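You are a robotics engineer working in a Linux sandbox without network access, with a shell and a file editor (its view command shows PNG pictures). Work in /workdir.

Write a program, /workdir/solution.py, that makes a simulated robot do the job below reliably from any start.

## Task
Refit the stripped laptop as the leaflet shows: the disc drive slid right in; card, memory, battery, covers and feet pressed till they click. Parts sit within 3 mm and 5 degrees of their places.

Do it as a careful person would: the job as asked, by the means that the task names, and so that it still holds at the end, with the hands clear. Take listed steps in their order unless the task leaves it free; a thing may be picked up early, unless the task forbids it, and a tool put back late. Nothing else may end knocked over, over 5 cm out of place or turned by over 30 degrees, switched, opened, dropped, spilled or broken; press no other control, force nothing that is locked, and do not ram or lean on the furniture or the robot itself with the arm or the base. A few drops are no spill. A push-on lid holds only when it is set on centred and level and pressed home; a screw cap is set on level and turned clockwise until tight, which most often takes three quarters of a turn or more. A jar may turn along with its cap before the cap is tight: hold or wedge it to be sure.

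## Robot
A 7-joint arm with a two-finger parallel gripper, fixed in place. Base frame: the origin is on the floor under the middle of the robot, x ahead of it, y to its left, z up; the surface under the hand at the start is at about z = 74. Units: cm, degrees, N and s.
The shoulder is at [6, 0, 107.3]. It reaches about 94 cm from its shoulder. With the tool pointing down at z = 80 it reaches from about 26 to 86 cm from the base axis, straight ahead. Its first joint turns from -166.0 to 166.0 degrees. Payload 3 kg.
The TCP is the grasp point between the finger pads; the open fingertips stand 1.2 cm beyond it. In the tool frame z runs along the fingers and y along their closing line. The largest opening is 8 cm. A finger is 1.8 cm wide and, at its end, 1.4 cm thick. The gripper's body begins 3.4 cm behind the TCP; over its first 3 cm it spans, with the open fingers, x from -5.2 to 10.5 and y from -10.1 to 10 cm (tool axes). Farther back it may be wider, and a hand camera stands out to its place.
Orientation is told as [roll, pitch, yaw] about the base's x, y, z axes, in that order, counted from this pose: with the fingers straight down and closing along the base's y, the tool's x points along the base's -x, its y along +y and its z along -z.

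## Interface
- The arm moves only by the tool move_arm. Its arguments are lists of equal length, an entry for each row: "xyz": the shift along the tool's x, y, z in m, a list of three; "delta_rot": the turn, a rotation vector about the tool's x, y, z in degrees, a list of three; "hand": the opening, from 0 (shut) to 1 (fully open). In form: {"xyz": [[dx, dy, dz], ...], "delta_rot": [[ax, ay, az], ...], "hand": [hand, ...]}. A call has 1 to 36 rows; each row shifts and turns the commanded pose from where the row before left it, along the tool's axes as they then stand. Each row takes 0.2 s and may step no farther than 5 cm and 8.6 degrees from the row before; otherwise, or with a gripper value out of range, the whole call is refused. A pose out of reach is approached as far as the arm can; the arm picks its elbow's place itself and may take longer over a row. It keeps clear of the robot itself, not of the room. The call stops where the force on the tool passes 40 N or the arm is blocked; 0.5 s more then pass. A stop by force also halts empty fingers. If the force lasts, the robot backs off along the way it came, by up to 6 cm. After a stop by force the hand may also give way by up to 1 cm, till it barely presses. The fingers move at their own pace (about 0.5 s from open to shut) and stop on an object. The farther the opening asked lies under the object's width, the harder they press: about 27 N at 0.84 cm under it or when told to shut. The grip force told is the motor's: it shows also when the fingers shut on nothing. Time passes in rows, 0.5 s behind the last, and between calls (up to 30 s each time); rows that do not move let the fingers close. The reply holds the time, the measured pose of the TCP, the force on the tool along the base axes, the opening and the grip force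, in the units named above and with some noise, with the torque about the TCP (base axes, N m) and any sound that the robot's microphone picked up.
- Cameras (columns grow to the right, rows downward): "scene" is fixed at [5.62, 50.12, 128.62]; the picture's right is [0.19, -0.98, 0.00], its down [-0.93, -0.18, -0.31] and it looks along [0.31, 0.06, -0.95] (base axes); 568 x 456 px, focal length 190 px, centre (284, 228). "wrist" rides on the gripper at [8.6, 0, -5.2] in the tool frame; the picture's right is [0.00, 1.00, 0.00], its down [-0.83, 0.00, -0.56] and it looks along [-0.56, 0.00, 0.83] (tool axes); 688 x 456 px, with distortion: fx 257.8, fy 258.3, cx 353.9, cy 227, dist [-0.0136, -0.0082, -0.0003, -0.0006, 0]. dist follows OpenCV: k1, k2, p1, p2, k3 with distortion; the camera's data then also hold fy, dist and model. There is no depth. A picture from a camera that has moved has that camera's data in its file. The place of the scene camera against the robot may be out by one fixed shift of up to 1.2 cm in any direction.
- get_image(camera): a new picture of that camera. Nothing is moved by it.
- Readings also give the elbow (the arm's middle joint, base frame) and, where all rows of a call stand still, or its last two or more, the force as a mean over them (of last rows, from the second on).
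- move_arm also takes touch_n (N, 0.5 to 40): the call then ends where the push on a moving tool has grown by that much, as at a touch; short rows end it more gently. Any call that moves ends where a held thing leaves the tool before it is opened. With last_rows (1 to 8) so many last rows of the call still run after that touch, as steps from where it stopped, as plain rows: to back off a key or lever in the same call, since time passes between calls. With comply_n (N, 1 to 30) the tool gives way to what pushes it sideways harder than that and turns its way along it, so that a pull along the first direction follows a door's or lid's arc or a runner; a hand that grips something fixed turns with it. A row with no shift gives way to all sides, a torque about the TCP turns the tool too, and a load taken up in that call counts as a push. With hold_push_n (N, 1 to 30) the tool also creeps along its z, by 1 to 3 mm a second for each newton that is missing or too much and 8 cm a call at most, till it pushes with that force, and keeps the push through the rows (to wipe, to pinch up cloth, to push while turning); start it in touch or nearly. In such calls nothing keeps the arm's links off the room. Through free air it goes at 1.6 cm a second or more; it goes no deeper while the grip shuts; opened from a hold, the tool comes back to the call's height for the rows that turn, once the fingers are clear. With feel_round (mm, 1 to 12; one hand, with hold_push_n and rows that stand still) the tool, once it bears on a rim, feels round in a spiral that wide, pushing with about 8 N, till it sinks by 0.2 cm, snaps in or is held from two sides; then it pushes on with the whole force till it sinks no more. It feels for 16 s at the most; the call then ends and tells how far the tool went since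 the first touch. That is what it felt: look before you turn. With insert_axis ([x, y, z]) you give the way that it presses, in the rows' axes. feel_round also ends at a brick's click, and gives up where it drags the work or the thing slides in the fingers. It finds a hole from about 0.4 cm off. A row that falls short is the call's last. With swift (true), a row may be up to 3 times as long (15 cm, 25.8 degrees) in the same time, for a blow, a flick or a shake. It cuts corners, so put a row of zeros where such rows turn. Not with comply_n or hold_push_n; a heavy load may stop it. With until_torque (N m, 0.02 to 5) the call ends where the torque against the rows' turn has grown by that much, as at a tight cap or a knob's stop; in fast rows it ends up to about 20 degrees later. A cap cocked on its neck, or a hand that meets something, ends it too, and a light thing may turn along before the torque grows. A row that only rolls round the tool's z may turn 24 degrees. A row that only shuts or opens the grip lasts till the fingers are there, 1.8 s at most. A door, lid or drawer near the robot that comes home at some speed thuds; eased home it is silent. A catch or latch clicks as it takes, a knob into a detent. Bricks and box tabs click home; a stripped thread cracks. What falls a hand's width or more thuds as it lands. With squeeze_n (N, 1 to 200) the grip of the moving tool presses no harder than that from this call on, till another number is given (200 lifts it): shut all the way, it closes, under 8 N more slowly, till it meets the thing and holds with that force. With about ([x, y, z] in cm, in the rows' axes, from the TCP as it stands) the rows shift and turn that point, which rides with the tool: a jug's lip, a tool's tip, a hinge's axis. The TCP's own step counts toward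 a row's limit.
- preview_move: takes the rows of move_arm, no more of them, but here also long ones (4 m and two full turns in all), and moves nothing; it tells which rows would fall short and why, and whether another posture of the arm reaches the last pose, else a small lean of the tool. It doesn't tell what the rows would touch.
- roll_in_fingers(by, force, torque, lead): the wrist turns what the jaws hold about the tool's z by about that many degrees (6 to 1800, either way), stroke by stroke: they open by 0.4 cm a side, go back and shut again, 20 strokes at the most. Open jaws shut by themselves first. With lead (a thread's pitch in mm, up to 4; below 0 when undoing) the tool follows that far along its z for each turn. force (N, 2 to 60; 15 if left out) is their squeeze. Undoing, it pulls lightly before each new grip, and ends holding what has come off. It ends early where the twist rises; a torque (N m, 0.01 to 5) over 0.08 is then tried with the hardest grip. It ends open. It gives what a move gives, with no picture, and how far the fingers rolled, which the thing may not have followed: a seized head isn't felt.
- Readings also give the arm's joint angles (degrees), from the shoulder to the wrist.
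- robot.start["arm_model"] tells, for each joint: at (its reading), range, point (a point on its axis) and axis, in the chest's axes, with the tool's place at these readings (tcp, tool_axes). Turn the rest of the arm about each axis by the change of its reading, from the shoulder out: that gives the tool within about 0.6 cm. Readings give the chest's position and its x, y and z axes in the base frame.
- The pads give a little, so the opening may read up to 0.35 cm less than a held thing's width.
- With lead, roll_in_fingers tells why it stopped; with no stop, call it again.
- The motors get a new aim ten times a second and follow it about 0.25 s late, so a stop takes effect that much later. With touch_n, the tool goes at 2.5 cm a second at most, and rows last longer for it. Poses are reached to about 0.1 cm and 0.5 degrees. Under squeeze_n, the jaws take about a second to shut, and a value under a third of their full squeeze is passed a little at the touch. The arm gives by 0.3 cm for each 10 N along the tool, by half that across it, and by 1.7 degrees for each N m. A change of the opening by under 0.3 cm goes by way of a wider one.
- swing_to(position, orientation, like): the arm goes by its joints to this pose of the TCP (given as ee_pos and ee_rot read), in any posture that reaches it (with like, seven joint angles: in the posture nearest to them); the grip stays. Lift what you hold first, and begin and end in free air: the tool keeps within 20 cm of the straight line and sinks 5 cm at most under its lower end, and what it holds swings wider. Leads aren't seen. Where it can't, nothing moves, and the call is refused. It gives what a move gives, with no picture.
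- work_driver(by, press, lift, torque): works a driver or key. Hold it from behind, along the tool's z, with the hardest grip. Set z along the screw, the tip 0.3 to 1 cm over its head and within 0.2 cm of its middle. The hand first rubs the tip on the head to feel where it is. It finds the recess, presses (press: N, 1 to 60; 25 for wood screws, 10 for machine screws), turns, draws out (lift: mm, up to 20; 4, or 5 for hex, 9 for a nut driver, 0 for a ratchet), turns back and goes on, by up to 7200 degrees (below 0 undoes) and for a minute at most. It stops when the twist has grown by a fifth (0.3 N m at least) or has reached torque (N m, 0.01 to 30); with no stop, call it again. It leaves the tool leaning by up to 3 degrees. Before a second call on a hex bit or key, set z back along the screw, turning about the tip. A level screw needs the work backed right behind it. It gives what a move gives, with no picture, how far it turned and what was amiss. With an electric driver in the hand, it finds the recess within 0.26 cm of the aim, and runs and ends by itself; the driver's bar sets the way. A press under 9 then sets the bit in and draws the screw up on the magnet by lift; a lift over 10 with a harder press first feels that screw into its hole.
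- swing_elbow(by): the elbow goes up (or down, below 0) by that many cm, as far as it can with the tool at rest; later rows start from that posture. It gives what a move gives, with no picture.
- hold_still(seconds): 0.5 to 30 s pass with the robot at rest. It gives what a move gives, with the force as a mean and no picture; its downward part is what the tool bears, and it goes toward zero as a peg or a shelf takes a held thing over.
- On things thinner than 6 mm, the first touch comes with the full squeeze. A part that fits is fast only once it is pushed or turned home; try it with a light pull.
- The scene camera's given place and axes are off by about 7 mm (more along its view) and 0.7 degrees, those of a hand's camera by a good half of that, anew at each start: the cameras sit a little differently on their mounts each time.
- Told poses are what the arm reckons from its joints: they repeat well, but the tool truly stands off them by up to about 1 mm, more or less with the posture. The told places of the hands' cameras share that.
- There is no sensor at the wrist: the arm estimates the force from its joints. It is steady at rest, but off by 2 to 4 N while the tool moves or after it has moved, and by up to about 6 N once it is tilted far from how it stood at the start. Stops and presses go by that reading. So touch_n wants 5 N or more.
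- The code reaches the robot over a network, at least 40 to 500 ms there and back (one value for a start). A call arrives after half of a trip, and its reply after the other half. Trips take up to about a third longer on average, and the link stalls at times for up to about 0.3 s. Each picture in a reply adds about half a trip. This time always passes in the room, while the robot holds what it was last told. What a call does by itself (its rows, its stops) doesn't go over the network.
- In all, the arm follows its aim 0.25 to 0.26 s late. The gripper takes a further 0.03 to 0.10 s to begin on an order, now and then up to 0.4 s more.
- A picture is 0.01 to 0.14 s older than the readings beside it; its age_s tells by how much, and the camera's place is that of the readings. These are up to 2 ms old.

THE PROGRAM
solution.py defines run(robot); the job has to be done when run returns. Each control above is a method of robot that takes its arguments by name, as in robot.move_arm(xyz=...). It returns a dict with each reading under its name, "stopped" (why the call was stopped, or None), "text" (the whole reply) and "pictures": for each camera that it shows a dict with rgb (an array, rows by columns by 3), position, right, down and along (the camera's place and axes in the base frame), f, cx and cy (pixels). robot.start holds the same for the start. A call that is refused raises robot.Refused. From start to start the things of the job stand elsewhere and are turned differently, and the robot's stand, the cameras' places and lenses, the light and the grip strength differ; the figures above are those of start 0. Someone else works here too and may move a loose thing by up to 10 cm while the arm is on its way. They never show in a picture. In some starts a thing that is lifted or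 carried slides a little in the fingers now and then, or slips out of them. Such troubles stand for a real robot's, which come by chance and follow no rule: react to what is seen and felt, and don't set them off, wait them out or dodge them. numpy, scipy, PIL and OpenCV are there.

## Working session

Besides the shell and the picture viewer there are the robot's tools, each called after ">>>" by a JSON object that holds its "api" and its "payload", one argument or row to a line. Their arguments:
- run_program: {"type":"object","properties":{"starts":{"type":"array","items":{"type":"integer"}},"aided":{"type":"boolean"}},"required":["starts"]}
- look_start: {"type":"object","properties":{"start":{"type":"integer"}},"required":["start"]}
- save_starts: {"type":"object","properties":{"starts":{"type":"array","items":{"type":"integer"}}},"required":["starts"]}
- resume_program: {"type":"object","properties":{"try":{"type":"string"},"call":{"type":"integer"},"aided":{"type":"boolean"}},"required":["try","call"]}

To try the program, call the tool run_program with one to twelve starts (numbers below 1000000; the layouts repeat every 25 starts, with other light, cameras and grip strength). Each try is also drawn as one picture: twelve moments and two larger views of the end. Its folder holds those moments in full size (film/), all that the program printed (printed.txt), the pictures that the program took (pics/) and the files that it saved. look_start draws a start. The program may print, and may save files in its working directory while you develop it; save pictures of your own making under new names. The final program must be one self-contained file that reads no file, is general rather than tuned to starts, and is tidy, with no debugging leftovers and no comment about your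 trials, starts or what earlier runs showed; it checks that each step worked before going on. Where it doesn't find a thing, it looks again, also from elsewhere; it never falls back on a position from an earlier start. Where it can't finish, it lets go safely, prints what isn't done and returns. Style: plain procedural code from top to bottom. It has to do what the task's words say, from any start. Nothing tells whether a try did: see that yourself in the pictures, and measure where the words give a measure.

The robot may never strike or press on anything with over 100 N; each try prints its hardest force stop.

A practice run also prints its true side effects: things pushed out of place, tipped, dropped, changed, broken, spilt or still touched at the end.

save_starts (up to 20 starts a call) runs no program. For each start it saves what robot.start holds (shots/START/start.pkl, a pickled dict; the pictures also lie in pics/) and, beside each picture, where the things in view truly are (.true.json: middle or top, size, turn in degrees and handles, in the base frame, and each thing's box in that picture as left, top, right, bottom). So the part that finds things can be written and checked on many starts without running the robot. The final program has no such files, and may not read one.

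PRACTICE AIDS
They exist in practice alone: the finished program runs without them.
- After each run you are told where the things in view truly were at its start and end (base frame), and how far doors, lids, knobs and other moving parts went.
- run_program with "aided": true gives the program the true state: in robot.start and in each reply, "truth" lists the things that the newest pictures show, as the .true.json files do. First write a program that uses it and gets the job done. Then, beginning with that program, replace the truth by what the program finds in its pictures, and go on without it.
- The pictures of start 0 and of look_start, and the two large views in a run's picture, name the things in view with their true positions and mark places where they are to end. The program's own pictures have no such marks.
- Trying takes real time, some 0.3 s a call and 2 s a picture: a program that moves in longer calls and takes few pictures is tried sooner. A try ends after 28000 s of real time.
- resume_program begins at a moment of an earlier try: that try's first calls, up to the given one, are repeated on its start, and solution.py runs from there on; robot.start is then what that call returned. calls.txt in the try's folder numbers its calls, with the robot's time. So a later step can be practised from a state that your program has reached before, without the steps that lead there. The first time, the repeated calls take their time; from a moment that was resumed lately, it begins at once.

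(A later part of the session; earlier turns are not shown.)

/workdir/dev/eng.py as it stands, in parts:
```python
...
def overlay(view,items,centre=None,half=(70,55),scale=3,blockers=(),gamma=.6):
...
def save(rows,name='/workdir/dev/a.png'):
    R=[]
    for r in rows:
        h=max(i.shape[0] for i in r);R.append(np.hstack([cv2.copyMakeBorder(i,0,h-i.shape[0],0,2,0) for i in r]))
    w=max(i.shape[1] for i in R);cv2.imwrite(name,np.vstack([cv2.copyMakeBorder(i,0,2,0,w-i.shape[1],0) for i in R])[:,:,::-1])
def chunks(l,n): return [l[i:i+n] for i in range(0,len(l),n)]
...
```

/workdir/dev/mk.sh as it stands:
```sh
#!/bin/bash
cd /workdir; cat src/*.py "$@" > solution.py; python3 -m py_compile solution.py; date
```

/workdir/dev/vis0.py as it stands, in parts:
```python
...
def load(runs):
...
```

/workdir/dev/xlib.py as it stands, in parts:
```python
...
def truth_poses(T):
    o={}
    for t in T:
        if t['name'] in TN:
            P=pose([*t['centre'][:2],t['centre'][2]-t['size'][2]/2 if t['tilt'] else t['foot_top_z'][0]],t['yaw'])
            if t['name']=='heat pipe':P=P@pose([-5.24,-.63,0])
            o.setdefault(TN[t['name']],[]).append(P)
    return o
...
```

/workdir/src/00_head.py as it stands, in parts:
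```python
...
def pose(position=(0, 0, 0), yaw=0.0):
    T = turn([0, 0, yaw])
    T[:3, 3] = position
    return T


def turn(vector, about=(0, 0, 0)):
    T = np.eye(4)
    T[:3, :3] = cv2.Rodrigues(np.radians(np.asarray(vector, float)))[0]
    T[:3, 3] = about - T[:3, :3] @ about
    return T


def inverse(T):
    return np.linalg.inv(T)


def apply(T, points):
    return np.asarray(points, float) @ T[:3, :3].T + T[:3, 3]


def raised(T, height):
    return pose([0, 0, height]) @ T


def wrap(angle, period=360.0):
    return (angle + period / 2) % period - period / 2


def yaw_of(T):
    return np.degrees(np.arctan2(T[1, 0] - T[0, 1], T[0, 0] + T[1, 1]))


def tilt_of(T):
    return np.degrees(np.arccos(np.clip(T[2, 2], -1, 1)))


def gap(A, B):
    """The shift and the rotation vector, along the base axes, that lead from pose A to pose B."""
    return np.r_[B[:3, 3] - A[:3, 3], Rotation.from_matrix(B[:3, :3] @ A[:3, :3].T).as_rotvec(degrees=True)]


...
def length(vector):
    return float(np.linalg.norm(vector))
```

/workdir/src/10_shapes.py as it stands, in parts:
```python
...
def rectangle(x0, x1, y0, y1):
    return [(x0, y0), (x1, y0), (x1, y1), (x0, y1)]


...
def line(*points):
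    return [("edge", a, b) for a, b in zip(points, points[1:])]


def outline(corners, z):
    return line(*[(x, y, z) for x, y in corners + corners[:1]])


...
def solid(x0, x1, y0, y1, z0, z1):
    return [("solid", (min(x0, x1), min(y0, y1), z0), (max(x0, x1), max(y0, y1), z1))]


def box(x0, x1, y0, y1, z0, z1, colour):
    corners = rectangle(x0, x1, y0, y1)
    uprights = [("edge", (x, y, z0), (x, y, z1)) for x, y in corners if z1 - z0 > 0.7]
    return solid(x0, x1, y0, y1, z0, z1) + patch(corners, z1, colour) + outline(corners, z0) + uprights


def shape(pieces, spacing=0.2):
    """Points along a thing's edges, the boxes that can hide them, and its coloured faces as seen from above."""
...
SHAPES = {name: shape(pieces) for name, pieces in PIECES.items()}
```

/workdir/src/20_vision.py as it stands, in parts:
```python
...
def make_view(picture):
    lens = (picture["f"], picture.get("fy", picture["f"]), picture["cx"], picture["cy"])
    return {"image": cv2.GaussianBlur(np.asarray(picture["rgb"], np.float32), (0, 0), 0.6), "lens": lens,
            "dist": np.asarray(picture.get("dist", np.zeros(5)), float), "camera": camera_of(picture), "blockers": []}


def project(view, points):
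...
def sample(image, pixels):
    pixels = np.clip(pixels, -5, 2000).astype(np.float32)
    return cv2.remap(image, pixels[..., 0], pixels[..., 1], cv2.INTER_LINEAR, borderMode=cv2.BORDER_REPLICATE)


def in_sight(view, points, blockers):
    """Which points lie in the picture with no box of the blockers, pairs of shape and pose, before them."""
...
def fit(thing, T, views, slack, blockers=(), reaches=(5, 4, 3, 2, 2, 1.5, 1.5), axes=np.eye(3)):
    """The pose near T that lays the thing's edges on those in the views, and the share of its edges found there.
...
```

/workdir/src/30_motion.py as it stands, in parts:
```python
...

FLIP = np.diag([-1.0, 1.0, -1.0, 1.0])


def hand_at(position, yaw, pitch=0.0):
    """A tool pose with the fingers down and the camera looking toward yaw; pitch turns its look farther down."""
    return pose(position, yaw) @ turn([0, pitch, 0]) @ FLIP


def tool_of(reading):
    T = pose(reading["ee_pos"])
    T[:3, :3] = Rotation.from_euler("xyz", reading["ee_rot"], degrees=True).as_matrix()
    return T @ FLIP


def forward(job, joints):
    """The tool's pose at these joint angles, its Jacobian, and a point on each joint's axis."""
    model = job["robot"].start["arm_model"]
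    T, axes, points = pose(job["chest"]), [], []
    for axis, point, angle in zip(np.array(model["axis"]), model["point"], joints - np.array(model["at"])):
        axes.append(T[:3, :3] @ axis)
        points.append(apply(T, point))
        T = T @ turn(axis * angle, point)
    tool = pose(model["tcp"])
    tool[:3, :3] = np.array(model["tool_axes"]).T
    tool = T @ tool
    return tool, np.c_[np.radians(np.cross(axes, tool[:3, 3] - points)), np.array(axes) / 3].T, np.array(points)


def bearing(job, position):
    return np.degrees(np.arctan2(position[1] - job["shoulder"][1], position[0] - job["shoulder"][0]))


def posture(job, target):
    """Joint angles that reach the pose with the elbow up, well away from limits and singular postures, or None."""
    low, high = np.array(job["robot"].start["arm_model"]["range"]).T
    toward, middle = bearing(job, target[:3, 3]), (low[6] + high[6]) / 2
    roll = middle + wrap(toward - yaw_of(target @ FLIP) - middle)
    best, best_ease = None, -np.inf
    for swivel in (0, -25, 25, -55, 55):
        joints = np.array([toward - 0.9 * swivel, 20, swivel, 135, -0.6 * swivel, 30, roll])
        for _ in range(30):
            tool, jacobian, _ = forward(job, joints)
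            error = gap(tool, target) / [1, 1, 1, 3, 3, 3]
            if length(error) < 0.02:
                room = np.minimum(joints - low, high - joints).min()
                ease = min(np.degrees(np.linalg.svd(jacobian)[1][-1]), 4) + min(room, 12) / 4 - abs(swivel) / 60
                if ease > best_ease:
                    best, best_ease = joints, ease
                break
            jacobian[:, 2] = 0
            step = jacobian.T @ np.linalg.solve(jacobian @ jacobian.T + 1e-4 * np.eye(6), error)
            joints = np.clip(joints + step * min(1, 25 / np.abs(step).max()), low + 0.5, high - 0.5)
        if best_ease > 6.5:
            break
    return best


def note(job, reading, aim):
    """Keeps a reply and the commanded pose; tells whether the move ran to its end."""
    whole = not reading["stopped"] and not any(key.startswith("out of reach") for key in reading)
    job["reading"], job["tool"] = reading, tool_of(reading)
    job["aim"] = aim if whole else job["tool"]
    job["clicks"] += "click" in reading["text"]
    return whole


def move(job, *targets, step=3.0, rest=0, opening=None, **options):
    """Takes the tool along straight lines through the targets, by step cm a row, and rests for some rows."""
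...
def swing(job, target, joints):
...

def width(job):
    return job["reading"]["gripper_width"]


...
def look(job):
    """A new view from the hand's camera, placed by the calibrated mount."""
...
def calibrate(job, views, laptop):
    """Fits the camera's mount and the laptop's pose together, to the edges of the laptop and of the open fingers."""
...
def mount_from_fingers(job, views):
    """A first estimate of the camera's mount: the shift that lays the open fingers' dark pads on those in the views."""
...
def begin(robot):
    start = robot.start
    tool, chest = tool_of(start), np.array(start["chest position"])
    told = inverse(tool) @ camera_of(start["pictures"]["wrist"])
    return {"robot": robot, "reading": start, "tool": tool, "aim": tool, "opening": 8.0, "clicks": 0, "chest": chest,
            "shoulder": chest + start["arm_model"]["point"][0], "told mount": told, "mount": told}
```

View /workdir/dev/a.png

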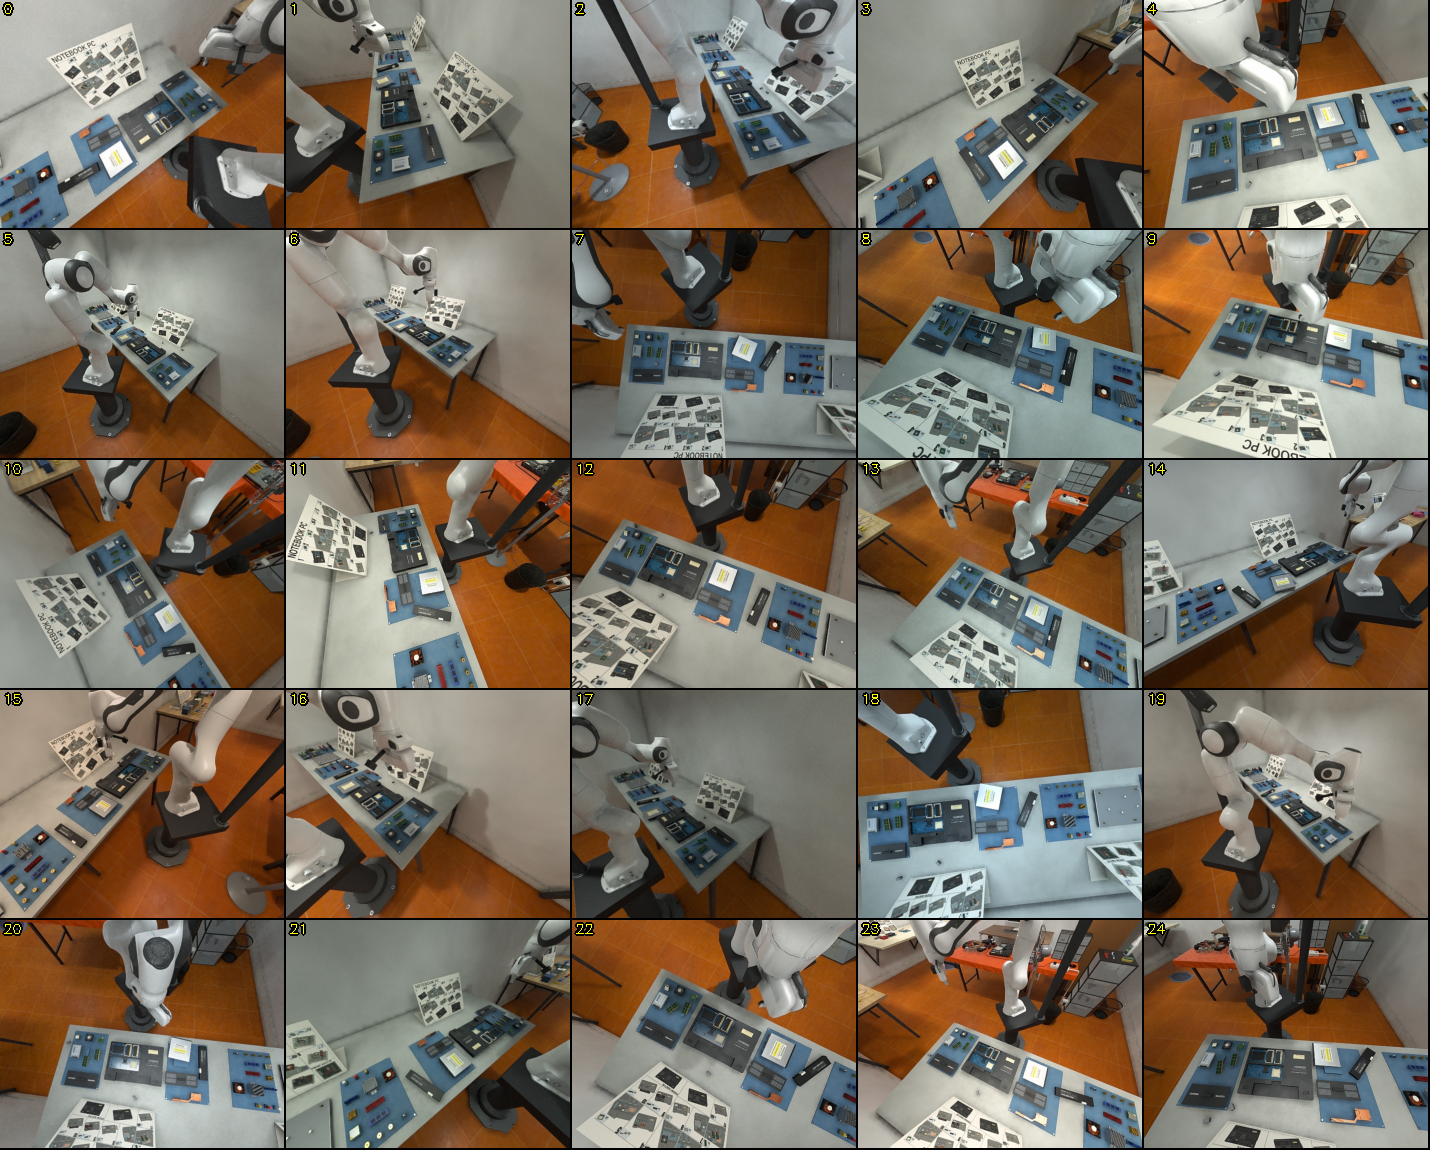

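```bash
cd /workdir && cat > /tmp/a.py <<'E'
exec(open('/workdir/dev/eng.py').read())
ims=[]
H=shape(box(-3.2,3.2,-10.3,10.3,-12,-3.7,'dark')+box(7,10.5,-6.2,6.2,-8.5,-4.2,'dark'),.5);H['solids']=[]
for s in (0,1,2,4,16,11,19,21):
    S=pickle.load(open(f'shots/{s}/start.pkl','rb'));v=make_view(S['pictures']['scene']);T=tool_of(S)
    ims.append(overlay(v,[(H,T)],apply(T,[2,0,-7]),half=(85,80),scale=2,gamma=.8)[::-1,::-1])
save(chunks(ims,4))
print(S['arm_model'])
E
python3 /tmp/a.py
```

```text
{'at': [-10.98, -21.06, -6.8, 140.99, -2.7, 59.99, -15.95], 'range': [[-164.0, 164.0], [-99.0, 99.0], [-164.0, 164.0], [6.0, 174.0], [-164.0, 164.0], [-33.0, 179.0], [-209.0, 119.0]], 'point': [[6.0, 0.0, 0.0], [6.0, 0.0, 0.0], [-5.15, 2.16, 29.49], [2.17, -0.25, 32.43], [38.0, -10.9, 20.35], [38.0, -10.9, 20.35], [46.46, -13.3, 9.64]], 'axis': [[0.0, 0.0, 1.0], [0.1905, 0.9817, 0.0], [-0.3527, 0.0684, 0.9332], [0.2977, 0.9537, 0.0426], [0.8325, -0.2375, -0.5005], [0.2753, 0.9613, 0.0017], [0.0, 0.0018, -1.0]], 'slides': [False, False, False, False, False, False, False], 'tcp': [46.46, -13.28, -0.36], 'tool_axes': [[-1.0, 0.0006, 0.0], [0.0006, 1.0, 0.0018], [0.0, 0.0018, -1.0]]}
```

View /workdir/dev/a.png

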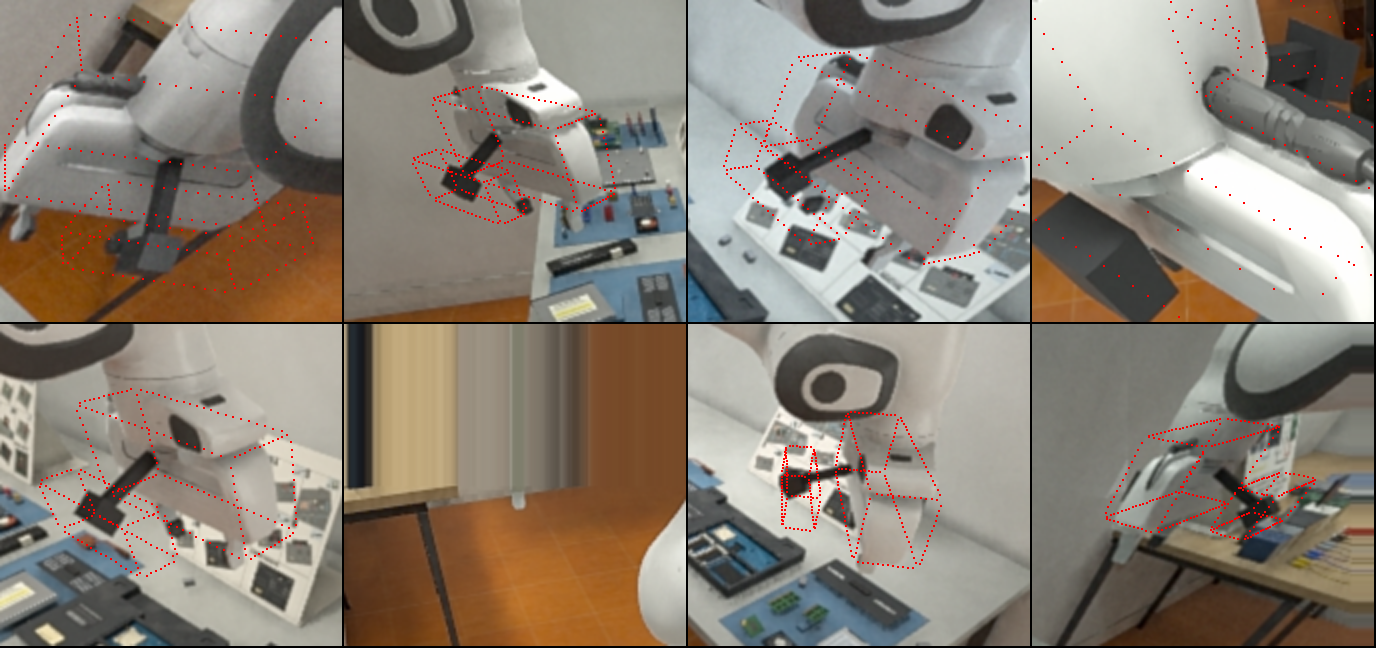

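```bash
cd /workdir && python3 - <<'E'
import re
s=open('src/30_motion.py').read()
a=s.index('def posture(');b=s.index('def note(')
s=s[:a]+'''def solve(job, target, joints):
    """Joint angles near the given ones that reach the pose with the same swivel of the elbow, or None."""
    low, high = job["limits"]
    for _ in range(25):
        tool, jacobian = forward(job, joints)
        error = gap(tool, target) / [1, 1, 1, 3, 3, 3]
        if length(error) < 0.02:
            return joints
        jacobian[:, 2] = 0
        step = jacobian.T @ np.linalg.solve(jacobian @ jacobian.T + 1e-4 * np.eye(6), error)
        joints = np.clip(joints + step * min(1, 25 / np.abs(step).max()), low + 2, high - 2)
    return None


def posture(job, target):
    """Joint angles that reach the pose with the elbow up, well away from limits and singular postures, or None."""
    low, high = job["limits"]
    toward, middle = bearing(job, target[:3, 3]), (low[6] + high[6]) / 2
    roll = middle + wrap(toward - yaw_of(target @ FLIP) - middle)
    best, best_ease = None, 0.0
    for swivel in (0, -25, 25, -55, 55):
        joints = solve(job, target, np.array([toward - 0.9 * swivel, 20, swivel, 135, -0.6 * swivel, 30, roll]))
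        if joints is not None:
            room = np.minimum(joints - low, high - joints).min()
            freedom = np.degrees(np.linalg.svd(forward(job, joints)[1])[1][-1])
            ease = min(freedom, 4) + min(room, 12) / 4 - abs(swivel) / 60
            if ease > best_ease and room > 4:
                best, best_ease = joints, ease
        if best_ease > 6.5:
            break
    return best


'''+s[b:]
s=s.replace('''    """The tool's pose at these joint angles, its Jacobian, and a point on each joint's axis."""''','''    """The tool's pose at these joint angles, and its Jacobian."""''')
s=s.replace("np.array(axes) / 3].T, np.array(points)","np.array(axes) / 3].T")
a=s.index('def width(')
s=s[:a]+'''def hops(job, first, last, depth=0):
    """Postures that lead from the first to the last so that the tool keeps near the straight line between them."""
    A, B = forward(job, first)[0], forward(job, last)[0]
    leans = [gap(np.eye(4), pose(yaw=-yaw_of(T @ FLIP)) @ T @ FLIP)[3:] for T in (A, B)]
    nearest = min(36, radius(job, A[:3, 3]), radius(job, B[:3, 3]))
    strays = False
    for share in (0.25, 0.75, 0.5):
        joints = first + share * (last - first)
        tool, position = forward(job, joints)[0], A[:3, 3] + share * (B - A)[:3, 3]
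        position += pose(yaw=bearing(job, position))[:3, 0] * max(0, nearest - radius(job, position))
        wanted = pose(position, yaw_of(tool @ FLIP)) @ turn(leans[0] + share * (leans[1] - leans[0])) @ FLIP
        error = gap(wanted, tool)
        strays |= length(error[:3]) > 2.5 or error[2] < -0.4 or length(error[3:]) > 5
    middle = solve(job, wanted, joints) if strays and depth < 4 else None
    if middle is None:
        return None if strays else [last]
    halves = hops(job, first, middle, depth + 1), hops(job, middle, last, depth + 1)
    return None if None in halves else halves[0] + halves[1]


def overhead(job, T):
    return raised(T, max(0.0, job["laptop"][2, 3] + CRUISE - T[2, 3]))


def travel(job, target):
    """Takes the tool over everything on the bench, and round the leaflet, to the target or to cruising height over it."""
    start, end = overhead(job, job["aim"]), overhead(job, target)
    if start[2, 3] > job["aim"][2, 3] + 0.2 and not move(job, start, step=1.5):
        start = job["aim"]
    stops = [end]
    if job["leaflet"] is not None:
        for T in (end, start):
            depth = apply(inverse(job["leaflet"]), T[:3, 3])[1] + 12
            if depth > 0:
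                stops.insert(0, pose(-job["leaflet"][:3, 1] * (depth + 1)) @ T)
    path = [np.array(job["reading"]["joint angles"])]
    for stop in stops:
        joints = posture(job, stop)
        leg = None if joints is None else hops(job, path[-1], joints)
        if leg is None:
            return False
        path += leg
    return all(swing(job, forward(job, joints)[0], joints) for joints in path[1:-1]) and swing(job, end, path[-1])


'''+s[a:]
s=s.replace('''def solve(''','''def radius(job, position):
    return length((position - job["shoulder"])[:2])


def solve(''')
s=s.replace('''FLIP = np.diag([-1.0, 1.0, -1.0, 1.0])
''','''FLIP = np.diag([-1.0, 1.0, -1.0, 1.0])
TIP = 1.23  # from the TCP to the fingertips
CRUISE = 7.5  # the TCP's height over the bench on its way
''')
s=s.replace('''"told mount": told, "mount": told}''','''"told mount": told, "mount": told,
            "limits": np.array(start["arm_model"]["range"]).T, "leaflet": None}''')
open('src/30_motion.py','w').write(s)
E
cat > dev/e8.py <<'E'
def run(robot):
    job=begin(robot);P=truth_poses(robot.start['truth']);L=P['heat pipe'][0]@pose([31.3+5.24,-15.25+.63,-1.3]);job['laptop']=L;vs=[];TR=[robot.start['truth']]
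    g=robot.get_image
    def gi(**k):
        r=g(**k);TR.append(r.get('truth'));return r
    class R:
        def __getattr__(s,n): return gi if n=='get_image' else getattr(robot,n)
    job['robot']=R()
    for p,y,pi in (([0,0,15],90,20),([7,-3,9],5,0),([5,-2,9],90,0),([1,-3,9],175,0),([-30,2,14],None,15),([-42,-6,14],None,15),([0,6,14],90,0),([31,-6,14],None,20),([31,8,14],None,8)):
        w=apply(L,p);b=bearing(job,w);w=w+pose(yaw=b)[:3,0]*(np.clip(radius(job,w),38,72)-radius(job,w))
        T=hand_at(w,b if y is None else yaw_of(L)+y,pi);t0=time.time();ok=travel(job,T);v=look(job);vs.append(v)
        print(p,ok,job['reading']['time'],np.array(job['reading']['joint angles']),gap(T,job['tool']),gap(job['tool'],v['tool']))
    mount_from_fingers(job,vs[:4]);job['laptop']=calibrate(job,vs[:4],L);print('mount',gap(job['told mount'],job['mount']),'laptop',gap(L,job['laptop']))
    for v in vs: v['camera']=v['tool']@job['mount']
    pickle.dump(dict(views=[dict(v,image=v['image'].round().astype(np.uint8)) for v in vs],truth=TR,start={k:v for k,v in robot.start.items()},job={k:v for k,v in job.items() if k!='robot'}),open('survey.pkl','wb'))
E
dev/mk.sh dev/xlib.py dev/e8.py
```

```text
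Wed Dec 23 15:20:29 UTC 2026
```

>>> {"api": "run_program", "payload": {
  "starts": [25,42,44],
  "aided": true
}}

```text
start 25: the program ran to its end; ended at 28 s after 23 calls; force stops 0; side effects: none; picture: runs/012_start25/film.png
truly, at the start (base frame, cm): laptop processor middle [29.7, 22.6, 75.5], turned -56.0 degrees; heat pipe middle [9.5, 80.6, 75.9], turned -45.0 degrees; laptop fan middle [34.5, 16.8, 75.8], turned -45.0 degrees; small solid-state disk middle [45.9, 18.7, 75.7], turned 45.0 degrees; slim disc drive middle [-4.0, 62.6, 76.2], turned -45.0 degrees; wireless card middle [40.7, 12.2, 75.3], turned -48.0 degrees; laptop memory stick middle [36.0, 29.2, 75.4], turned -57.0 degrees; laptop memory stick middle [40.8, 25.2, 75.4], turned -33.0 degrees; long battery pack middle [-15.9, 78.2, 75.2], turned 130.0 degrees; vented bay cover middle [5.2, 72.0, 75.8], turned -49.0 degrees; plain bay cover middle [51.4, 35.6, 75.8], turned -45.0 degrees; push-in foot middle [59.0, 57.1, 74.8], turned 179.0 degrees; push-in foot middle [37.5, 5.7, 74.7], turned -64.0 degrees
truly, at the end (base frame, cm): laptop processor middle [29.7, 22.6, 75.5], turned -56.0 degrees; heat pipe middle [9.5, 80.6, 75.9], turned -45.0 degrees; laptop fan middle [34.5, 16.8, 75.8], turned -45.0 degrees; small solid-state disk middle [45.9, 18.7, 75.7], turned 45.0 degrees; slim disc drive middle [-4.0, 62.6, 76.2], turned -45.0 degrees; wireless card middle [40.7, 12.2, 75.3], turned -48.0 degrees; laptop memory stick middle [36.0, 29.2, 75.4], turned -57.0 degrees; laptop memory stick middle [40.8, 25.2, 75.4], turned -33.0 degrees; long battery pack middle [-15.9, 78.2, 75.2], turned 130.0 degrees; vented bay cover middle [5.2, 72.0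, 75.8], turned -49.0 degrees; plain bay cover middle [51.4, 35.6, 75.8], turned -45.0 degrees; push-in foot middle [59.0, 57.1, 74.8], turned 179.0 degrees; stripped laptop middle [20.9, 47.7, 75.6], turned -45.0 degrees
[0, 0, 15] True 3.6 [ 71.3  16.5  -1.1 123.3  10.1  58.9  18.4] [-0.05 -0.02 -0.04 -0.    0.    0.1 ] [ 0.03 -0.05  0.03  0.01 -0.04  0.01]
[7, -3, 9] True 7.4 [ 65.6  11.1   0.8 148.1  -0.4  20.8 106.7] [ 0.04 -0.03  0.02 -0.08  0.06  0.  ] [-0.01  0.06 -0.01  0.02 -0.    0.04]
[5, -2, 9] True 10.3 [ 68.6  13.1  -0.2 145.    0.5  22.   23. ] [-0.01  0.01 -0.01  0.    0.14 -0.1 ] [ 0.   -0.08 -0.01  0.03 -0.05 -0.03]
[1, -3, 9] True 13.1 [ 70.4  14.1   2.7 143.3  -1.8  22.6 -55.4] [ 0.02  0.05 -0.03  0.    0.   -0.  ] [ 0.13 -0.07  0.    0.1  -0.11 -0.07]
[-30, 2, 14] True 17.0 [95.  50.2 -1.4 68.   1.  76.7 -0.7] [-0.03 -0.01  0.01  0.1   0.01  0.16] [ 0.1  -0.04  0.04  0.08 -0.11  0.1 ]
[-42, -6, 14] True 18.2 [103.   55.    2.8  59.4  -2.4  80.8   0.9] [-0.02  0.01  0.02 -0.17 -0.14  0.19] [ 0.03 -0.06 -0.02 -0.   -0.03  0.06]
[0, 6, 14] True 22.6 [ 68.5  17.4   1.3 126.8  -0.8  35.7  25.2] [ 0.02  0.02  0.02  0.14 -0.14  0.1 ] [-0.03 -0.    0.01 -0.01 -0.05  0.09]
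[31, -6, 14] True 25.3 [ 35.2   3.3  -1.6 144.    0.1  52.6  -0.3] [-0.07  0.03  0.03  0.13 -0.03  0.28] [ 0.02 -0.01  0.01 -0.11 -0.03 -0.  ]
[31, 8, 14] True 27.6 [ 36.2  16.8   0.3 125.6  -0.1  45.6   0.2] [-0.01 -0.01  0.   -0.06  0.08 -0.22] [ 0.02 -0.05  0.02  0.04 -0.07  0.03]
mount [-0.53  0.1   0.22  0.28 -0.42 -0.01] laptop [ 0.08  0.01  0.    0.03 -0.01 -0.04]

start 42: the program ran to its end; ended at 26 s after 22 calls; force stops 0; side effects: none; picture: runs/012_start42/film.png
truly, at the start (base frame, cm): laptop processor middle [32.7, -10.3, 75.3], turned -90.0 degrees; heat pipe middle [58.8, 45.3, 75.9], turned -90.0 degrees; laptop fan middle [31.3, -17.5, 75.8], turned -90.0 degrees; small solid-state disk middle [40.6, -24.1, 75.7], turned 1.0 degrees; slim disc drive middle [33.2, 38.9, 76.2], turned 88.0 degrees; wireless card middle [32.8, -25.3, 75.1], turned -91.0 degrees; laptop memory stick middle [45.1, -11.0, 75.1], turned -106.0 degrees; laptop memory stick middle [40.7, -16.5, 75.4], turned -90.0 degrees; long battery pack middle [38.1, 62.1, 75.1], turned -19.0 degrees; vented bay cover middle [49.7, 42.2, 75.8], turned -90.0 degrees; plain bay cover middle [56.5, -16.2, 75.8], turned -90.0 degrees; push-in foot middle [28.4, 7.1, 74.8], turned 79.0 degrees; push-in foot middle [62.2, 7.1, 74.8], turned -141.0 degrees; stripped laptop middle [43.5, 14.0, 75.6], turned -90.0 degrees; leaflet middle [80.1, 9.9, 87.3], turned -86.0 degrees
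truly, at the end (base frame, cm): laptop processor middle [32.7, -10.3, 75.3], turned -90.0 degrees; heat pipe middle [58.8, 45.3, 75.9], turned -90.0 degrees; laptop fan middle [31.3, -17.5, 75.8], turned -90.0 degrees; small solid-state disk middle [40.6, -24.1, 75.7], turned 1.0 degrees; slim disc drive middle [33.2, 38.9, 76.2], turned 88.0 degrees; wireless card middle [32.8, -25.3, 75.1], turned -91.0 degrees; laptop memory stick middle [45.1, -11.0, 75.1], turned -106.0 degrees; laptop memory stick middle [40.7, -16.5, 75.4], turned -90.0 degrees; long battery pack middle [38.1, 62.1, 75.1], turned -19.0 degrees; vented bay cover middle [49.7, 42.2, 75.8], turned -90.0 degrees; plain bay cover middle [56.5, -16.2, 75.8], turned -90.0 degrees; push-in foot middle [28.4, 7.1, 74.8], turned 79.0 degrees; push-in foot middle [62.2, 7.1, 74.8], turned -141.0 degrees; stripped laptop middle [43.5, 14.0, 75.6], turned -90.0 degrees; leaflet middle [80.1, 9.9, 87.3], turned -86.0 degrees
[0, 0, 15] True 2.1 [ 22.9   3.1  -4.8 142.6   8.1  53.5  12.2] [ 0.02 -0.1   0.01  0.19 -0.2  -0.07] [ 0.   -0.    0.02  0.01  0.07 -0.  ]
[7, -3, 9] True 5.8 [ 12.6   4.1  -1.2 159.5   0.9  16.6  95.5] [-0.   -0.08 -0.01  0.08  0.21  0.1 ] [-0.09 -0.    0.06  0.02 -0.07  0.05]
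[5, -2, 9] True 8.7 [  7.2   4.2   6.5 159.5  -1.7  16.3  15.3] [ 0.06 -0.03  0.01  0.   -0.1   0.  ] [ 0.01 -0.05  0.03  0.03  0.05 -0.02]
[1, -3, 9] True 11.5 [ 11.8   4.2   8.2 159.4  -2.1  16.7 -62.9] [ 0.05 -0.07  0.   -0.08  0.21 -0.1 ] [ 0.05  0.15  0.04 -0.07  0.03  0.09]
[-30, 2, 14] True 15.1 [ 46.7  29.1   1.5 104.7  -1.   61.3   0.7] [ 0.03 -0.05  0.04 -0.2  -0.08 -0.1 ] [ 0.06  0.07 -0.01  0.03  0.06  0.04]
[-42, -6, 14] True 16.5 [59.7 37.5  1.1 90.3 -0.8 67.4  0.4] [ 0.03 -0.05  0.02 -0.22  0.01  0.12] [-0.01  0.13  0.    0.03  0.14 -0.03]
[0, 6, 14] True 20.7 [ 19.5   4.8  -1.7 145.9   0.8  29.1  17. ] [ 0.02 -0.07  0.01  0.3  -0.2   0.1 ] [-0.06  0.07  0.02 -0.17  0.2  -0.09]
[31, -6, 14] True 24.1 [-28.5   2.    0.3 145.8   0.   52.2  -0.1] [ 0.01  0.11 -0.01  0.05  0.09  0.22] [-0.07 -0.03  0.02  0.02 -0.08 -0.06]
[31, 8, 14] True 26.1 [-23.9  11.1   3.3 134.5  -1.2  42.4   0.8] [-0.07 -0.02 -0.01 -0.13 -0.06 -0.02] [-0.02 -0.05  0.03 -0.02  0.04  0.01]
mount [-0.66 -0.26  0.42 -0.36  0.02  0.32] laptop [-0.05 -0.    0.06  0.02 -0.   -0.19]

start 44: the program ran to its end; ended at 28 s after 23 calls; force stops 0; side effects: none; picture: runs/012_start44/film.png
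truly, at the start (base frame, cm): laptop processor middle [44.2, 20.9, 75.3], turned -43.0 degrees; heat pipe middle [23.7, 80.6, 75.9], turned -45.0 degrees; laptop fan middle [49.0, 16.9, 75.8], turned -49.0 degrees; small solid-state disk middle [60.0, 18.7, 75.7], turned 45.0 degrees; slim disc drive middle [5.2, 66.2, 75.9], turned -139.0 degrees; wireless card middle [53.4, 11.4, 75.5], turned -47.0 degrees; laptop memory stick middle [50.0, 28.8, 75.4], turned -45.0 degrees; laptop memory stick middle [56.0, 26.7, 75.4], turned -32.0 degrees; long battery pack middle [-5.4, 76.6, 75.1], turned 66.0 degrees; vented bay cover middle [19.4, 72.1, 75.8], turned -45.0 degrees; plain bay cover middle [64.9, 35.1, 75.8], turned -45.0 degrees; push-in foot middle [74.5, 22.2, 74.8], turned -173.0 degrees; push-in foot middle [53.8, 35.5, 75.1], turned 74.0 degrees; stripped laptop middle [35.0, 47.7, 75.6], turned -45.0 degrees
truly, at the end (base frame, cm): laptop processor middle [44.2, 20.9, 75.3], turned -43.0 degrees; heat pipe middle [23.7, 80.6, 75.9], turned -45.0 degrees; laptop fan middle [49.0, 16.9, 75.8], turned -49.0 degrees; small solid-state disk middle [60.0, 18.7, 75.7], turned 45.0 degrees; slim disc drive middle [5.2, 66.2, 75.9], turned -139.0 degrees; wireless card middle [53.4, 11.4, 75.5], turned -47.0 degrees; laptop memory stick middle [50.0, 28.8, 75.4], turned -45.0 degrees; laptop memory stick middle [56.0, 26.7, 75.4], turned -32.0 degrees; long battery pack middle [-5.4, 76.6, 75.1], turned 66.0 degrees; vented bay cover middle [19.4, 72.1, 75.8], turned -45.0 degrees; plain bay cover middle [64.9, 35.1, 75.8], turned -45.0 degrees; push-in foot middle [74.5, 22.2, 74.8], turned -173.0 degrees; push-in foot middle [53.8, 35.5, 75.1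], turned 74.0 degrees; stripped laptop middle [35.0, 47.7, 75.6], turned -45.0 degrees; leaflet middle [61.0, 74.6, 87.3], turned -47.0 degrees
[0, 0, 15] True 2.9 [ 55.9  25.7   1.6 108.3   4.   65.6  10.3] [-0.02  0.09  0.06  0.07  0.07 -0.03] [-0.02 -0.13 -0.04  0.04 -0.01 -0.05]
[7, -3, 9] True 6.6 [ 52.7  19.5  -0.7 134.    0.6  26.6  91.7] [-0.01  0.04 -0.03  0.    0.   -0.2 ] [ 0.04  0.01 -0.04 -0.05  0.05 -0.  ]
[5, -2, 9] True 9.6 [ 52.4  20.9   1.3 131.3  -0.8  28.    9.5] [ 0.02  0.01  0.01 -0.14  0.28 -0.1 ] [-0.02 -0.08 -0.02  0.1  -0.07 -0.08]
[1, -3, 9] True 12.4 [ 54.9  20.6   3.2 131.9  -2.1  27.6 -70.2] [ 0.02 -0.04  0.01  0.01  0.14  0.  ] [ 0.11 -0.14 -0.01  0.1   0.09 -0.1 ]
[-30, 2, 14] True 16.6 [80.6 51.5  3.  65.8 -2.4 77.9  1. ] [-0.   -0.04 -0.04 -0.21 -0.07  0.01] [ 0.03 -0.11  0.02  0.19  0.06  0.03]
[-42, -6, 14] True 18.7 [94.5 54.6 -1.2 60.3  0.7 80.1 -0.4] [ 0.13  0.03 -0.04  0.01 -0.19  0.12] [ 0.04 -0.15 -0.    0.13  0.02 -0.06]
[0, 6, 14] True 23.0 [ 56.2  26.1   1.1 112.5  -0.6  41.4  12.9] [ 0.05 -0.03 -0.01  0.07  0.07 -0.2 ] [-0.03 -0.08 -0.    0.01 -0.07  0.05]
[31, -6, 14] True 25.9 [ 24.5  20.5   0.3 118.4  -0.2  61.1   0.1] [ 0.   -0.06  0.03 -0.09 -0.04 -0.01] [-0.01 -0.   -0.09 -0.03  0.02  0.08]
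[31, 8, 14] True 27.7 [27.1 34.3  2.3 96.8 -1.4 57.   0.9] [-0.02  0.08 -0.02  0.04  0.14 -0.05] [-0.03 -0.07 -0.05  0.07 -0.06  0.02]
mount [ 0.08 -0.38 -0.3   0.21 -0.33 -0.45] laptop [-0.04 -0.03 -0.05  0.02 -0.02  0.33]
```

```bash
cd /workdir && cat >> dev/eng.py <<'E'

exec(open('/workdir/dev/xlib.py').read())
def survey_of(path):
    S=pickle.load(open(path,'rb'))
    for v in S['views']: v['image']=v['image'].astype(np.float32)
    T={}
    for tr in S['truth']:
        for t in tr or []: T[(t['name'],round(t['centre'][0]),round(t['centre'][1]))]=t
    S['things']=list(T.values());S['P']=truth_poses(S['things'])
    return S
E
cat > /tmp/a.py <<'E'
exec(open('/workdir/dev/eng.py').read())
S=survey_of('runs/012_start25/survey.pkl');S2=survey_of('runs/012_start42/survey.pkl');S3=survey_of('runs/012_start44/survey.pkl')
ims=[overlay(v,[],scale=.7,gamma=1) for v in [S['views'][i] for i in (0,4,6,7,8)]+[S2['views'][i] for i in (0,5,6,7)]+[S3['views'][i] for i in (4,6,8)]]
save(chunks(ims,3))
E
python3 /tmp/a.py
```

```text
(no output)
```

View /workdir/dev/a.png

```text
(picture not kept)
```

```bash
cd /workdir && cat > /tmp/a.py <<'E'
exec(open('/workdir/dev/eng.py').read())
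def top_points(th,res=.15):
    lo=th['solids'][:,0].min(0);hi=th['solids'][:,1].max(0);out={}
    for x in np.arange(lo[0]+.1,hi[0],max(res,(hi[0]-lo[0])/60)):
        for y in np.arange(lo[1]+.1,hi[1],max(res,(hi[1]-lo[1])/60)):
            f=None
            for c,z,col in th['faces']:
                d=cv2.pointPolygonTest(np.float32(c),(x,y),True)
                if d>-.08: f=(z,col) if d>.08 else None
            if f: out.setdefault(f[1],[]).append((x,y,f[0]))
    return {k:np.array(v) for k,v in out.items()}
TP={n:top_points(t) for n,t in SHAPES.items()};R={}
for r in ('25','42','44'):
    S=survey_of(f'runs/012_start{r}/survey.pkl');L=S['job']['laptop'];V=S['views']
    B=apply(L,[(x,y,0) for x in np.arange(-15,15,.5) for y in (-18,-17,-16,-15,-14,16,17,18,19,20)])
    M=apply(L,[(x,y,.3) for x in np.arange(20,41,.5) for y in (-15.5,4,6)]+[(x,y,.3) for x in np.arange(-43,-40,.5) for y in (4,6,8,10,12)])
    def cols(v,P,bl=[]):
        P=P[in_sight(v,P,bl)];return sample(v['image'],project(v,P)[None])[0] if len(P) else np.zeros((0,3))
    white=np.median(np.vstack([cols(v,B) for v in V]),0);print(r,white,[int(np.median(c)) for c in[cols(v,B) for v in V] if len(c)>20],[int(v['image'].mean()) for v in V],[int(v['image'][-5:,300:400].mean()) for v in V])
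    def add(k,c):
        if len(c)<5:return
        g=np.log((c+4)/(white+4));f=np.c_[g.mean(1),g[:,0]-g[:,1],g[:,2]-g[:,1]]
        R.setdefault(k,[]).append(np.percentile(f,[10,50,90],axis=0).T.ravel())
    add('bench',np.vstack([cols(v,B) for v in V]));add('mat',np.vstack([cols(v,M) for v in V]))
    S['P']['laptop']=[L]
    for n,Ts in S['P'].items():
        for T in Ts:
            T,s=fit(SHAPES[n],T,V,[.3,.3,.3,10,10,3],reaches=(5,5,4,4,3,3,2,2,1.5))
            for col,P in TP[n].items(): add(n+' '+col,np.vstack([cols(v,apply(T,P),[(SHAPES[n],T)]) for v in V]))
for k,v in sorted(R.items(),key=lambda k:k[0].split()[-1]):
    v=np.array(v);print('%-20s'%k,'l',v[:,0].min().round(2),v[:,1],v[:,2].max().round(2),' a',v[:,3].min().round(2),v[:,4].mean().round(2),v[:,5].max().round(2),' b',v[:,6].min().round(2),v[:,7].mean().round(2),v[:,8].max().round(2))
E
python3 /tmp/a.py
```

```text
25 [175.11 175.49 168.61] [169, 153, 185, 177, 167, 174, 187, 186] [102, 87, 78, 101, 123, 120, 105, 96, 102] [136, 62, 82, 149, 168, 89, 159, 119, 108]
42 [149.92 139.56 128.28] [134, 138, 151, 152, 136, 126, 154, 158] [84, 81, 69, 86, 105, 92, 80, 72, 87] [76, 50, 114, 75, 147, 64, 121, 96, 124]
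44 [155.44 164.34 152.85] [159, 137, 165, 136, 174, 156, 153, 174] [95, 82, 74, 85, 107, 101, 87, 82, 95] [131, 92, 102, 104, 113, 114, 95, 115, 114]
bench                l -0.28 [-0. -0. -0.] 0.16  a -0.01 0.0 0.01  b -0.01 -0.0 0.02
laptop board         l -2.51 [-1.18 -1.06 -1.14] -0.29  a -0.72 -0.34 0.01  b 0.0 0.23 0.33
heat pipe copper     l -0.92 [-0.64 -0.61 -0.65] -0.31  a 0.23 0.45 0.54  b -0.4 -0.28 -0.1
fan dark             l -1.77 [-1.49 -1.55 -1.52] -1.03  a -0.08 0.01 0.07  b -0.02 0.03 0.1
disk dark            l -1.78 [-1.5  -1.6  -1.65] -0.49  a -0.08 0.01 0.09  b -0.06 0.0 0.09
drive dark           l -1.62 [-1.2  -1.18 -1.34] -0.96  a -0.11 -0.01 0.06  b -0.01 0.04 0.12
memory dark          l -1.63 [-1.22 -1.33 -1.12 -1.32 -1.24 -1.26] -0.54  a -0.31 -0.04 0.04  b -0.27 -0.03 0.04
battery dark         l -1.74 [-1.5  -1.43 -1.57] -1.13  a -0.03 0.01 0.06  b -0.02 0.02 0.06
vented cover dark    l -1.2 [-1.   -1.   -1.03] -0.77  a -0.06 -0.02 0.02  b 0.03 0.06 0.1
plain cover dark     l -1.39 [-1.08 -1.11 -1.12] -0.61  a -0.04 -0.01 0.04  b 0.0 0.04 0.07
laptop dark          l -1.48 [-0.99 -0.96 -1.04] -0.44  a -0.04 -0.01 0.03  b 0.0 0.04 0.08
processor gold       l -1.35 [-0.39 -0.7  -0.8 ] -0.28  a -0.45 0.02 0.2  b -1.37 -0.7 0.22
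card gold            l -1.72 [-0.89 -0.82 -0.68] -0.52  a -0.46 -0.02 0.24  b -0.59 -0.2 0.19
memory gold          l -2.1 [-0.27 -0.48 -0.46 -0.5  -0.48 -0.72] 0.2  a -0.35 0.13 0.25  b -0.56 -0.43 0.04
processor green      l -1.62 [-1.05 -0.85 -1.07] -0.64  a -0.54 -0.38 -0.25  b -0.44 -0.26 0.23
card green           l -1.92 [-0.89 -1.05 -1.4 ] -0.05  a -0.44 -0.2 0.17  b -0.63 -0.25 0.01
memory green         l -1.37 [-0.91 -1.   -0.87 -0.96 -0.89 -1.03] -0.5  a -0.52 -0.34 -0.04  b -0.43 -0.26 0.17
foot grey            l -0.75 [-0.34 -0.66 -0.23 -0.24 -0.7  -0.42] -0.05  a -0.07 -0.0 0.06  b -0.01 0.04 0.1
fan light            l -0.62 [-0.2  -0.19 -0.23] -0.11  a -0.01 0.01 0.03  b -0.04 -0.03 -0.01
disk light           l -0.43 [-0.13 -0.23 -0.21] -0.01  a -0.03 -0.02 0.01  b 0.04 0.05 0.06
drive light          l 0.1 [0.21 0.34 0.17] 0.38  a 0.0 0.01 0.02  b -0.04 -0.02 -0.0
card light           l -0.61 [-0.02 -0.21 -0.24] 0.08  a -0.11 0.03 0.05  b -0.12 -0.04 -0.01
battery light        l -0.08 [ 0.24 -0.02  0.1 ] 0.25  a 0.02 0.03 0.04  b -0.05 -0.05 -0.04
laptop light         l -0.37 [ 0.04  0.07 -0.02] 0.28  a 0.03 0.05 0.08  b -0.2 -0.12 -0.08
mat                  l -1.0 [-0.57 -0.59 -0.58] -0.36  a -0.31 -0.27 -0.1  b 0.08 0.22 0.25
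processor metal      l -1.37 [-0.7  -0.47 -0.97] -0.24  a -0.5 -0.11 0.06  b -0.29 0.04 0.2
disk metal           l -0.65 [-0.25 -0.38 -0.38] -0.11  a -0.04 -0.02 0.03  b -0.01 0.05 0.07
drive metal          l -0.39 [ 0.09  0.08 -0.04] 0.4  a -0.01 0.0 0.02  b -0.04 0.04 0.05
fan print            l -1.59 [-1.25 -1.3  -1.27] -0.91  a -0.03 -0.0 0.05  b -0.02 0.04 0.08
battery print        l -1.42 [-1.07 -0.87 -1.1 ] -0.24  a -0.02 0.01 0.04  b 0.0 0.02 0.05
vented cover print   l -0.96 [-0.57 -0.5  -0.57] -0.29  a -0.05 -0.02 0.0  b 0.05 0.07 0.09
plain cover print    l -0.59 [-0.34 -0.37 -0.28] -0.11  a -0.01 0.0 0.02  b 0.0 0.02 0.04
drive yellow         l -0.65 [-0.14  0.04 -0.35] 0.29  a 0.01 0.05 0.06  b -1.97 -1.06 -0.39
```

```bash
cd /workdir && cat > /tmp/a.py <<'E'
exec(open('/workdir/dev/eng.py').read())
def ortho(v,L,x0,x1,y0,y1,z,s):
    X,Y=np.meshgrid(np.arange(x0,x1,1/s),np.arange(y1,y0,-1/s))
    P=apply(L,np.stack([X,Y,0*X+z],-1));im=sample(v['image'],project(v,P)).astype(np.uint8).copy()
    for x in range(int(x0),int(x1),4): cv2.putText(im,str(x),(int((x-x0)*s)-8,12),0,.35,(255,0,0));cv2.line(im,(int((x-x0)*s),14),(int((x-x0)*s),22),(255,0,0));cv2.line(im,(int((x-x0)*s),im.shape[0]-20),(int((x-x0)*s),im.shape[0]),(255,0,0))
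    for y in range(0,int(y1),4): cv2.putText(im,str(y),(0,int((y1-y)*s)+4),0,.35,(255,0,0));cv2.line(im,(18,int((y1-y)*s)),(26,int((y1-y)*s)),(255,0,0))
    return im
th=shape(outline(rectangle(-21,21,0,29.7),0)+solid(-21,21,0,29.7,-.1,0),.5)
ims=[]
for r,ks in (('42',[6]),('44',[6,4])):
    S=survey_of(f'runs/012_start{r}/survey.pkl');lf=[t for t in S['things'] if t['name']=='leaflet'];lf=min(lf,key=lambda t:length(t['centre']-S['job']['laptop'][:3,3]));print(lf)
    T0=pose([*lf['centre'][:2],74],lf['yaw'])@pose([0,-9.65,0])@turn([63,0,0])
    T,s=fit(th,T0,S['views'],[.5,.5,.2,1,1,1],reaches=(10,8,6,4,3,2,2));print(gap(np.eye(4),inverse(T0)@T),s,tilt_of(T))
    for k in ks: ims.append(ortho(S['views'][k],T,-24,24,-3,32,0,14))
S=pickle.load(open('shots/9/start.pkl','rb'));v=make_view(S['pictures']['scene'])
import json
lf=[t for f in glob.glob('shots/9/pics/*.true.json') for t in (lambda J:J['things'] if isinstance(J,dict) else J)(json.load(open(f))) if t['name']=='leaflet'][0]
T0=pose([*lf['centre'][:2],74],lf['yaw'])@pose([0,-9.65,0])@turn([63,0,0]);T,s=fit(th,T0,[v],[1,1,1,2,2,2],reaches=(14,10,8,6,4,3,2,2));ims.append(ortho(v,T,-24,24,-3,32,0,14))
save(chunks(ims,2))
E
python3 /tmp/a.py
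```

```text
{'name': 'leaflet', 'centre': [80.1, 9.9, 87.3], 'size': [42.0, 19.3, 26.5], 'yaw': -86.0, 'tilt': 0, 'foot_top_z': [74.0, 100.5]}
[ 0.24  0.55  0.01 -0.23  0.48  0.17] 0.8115972583466612 62.769069851058134
{'name': 'leaflet', 'centre': [61.0, 74.6, 87.3], 'size': [42.0, 19.3, 26.5], 'yaw': -47.0, 'tilt': 0, 'foot_top_z': [74.0, 100.5]}
[-0.24  0.5   0.09 -0.03 -0.24 -0.02] 0.8899879084994695 62.96939459538729
```

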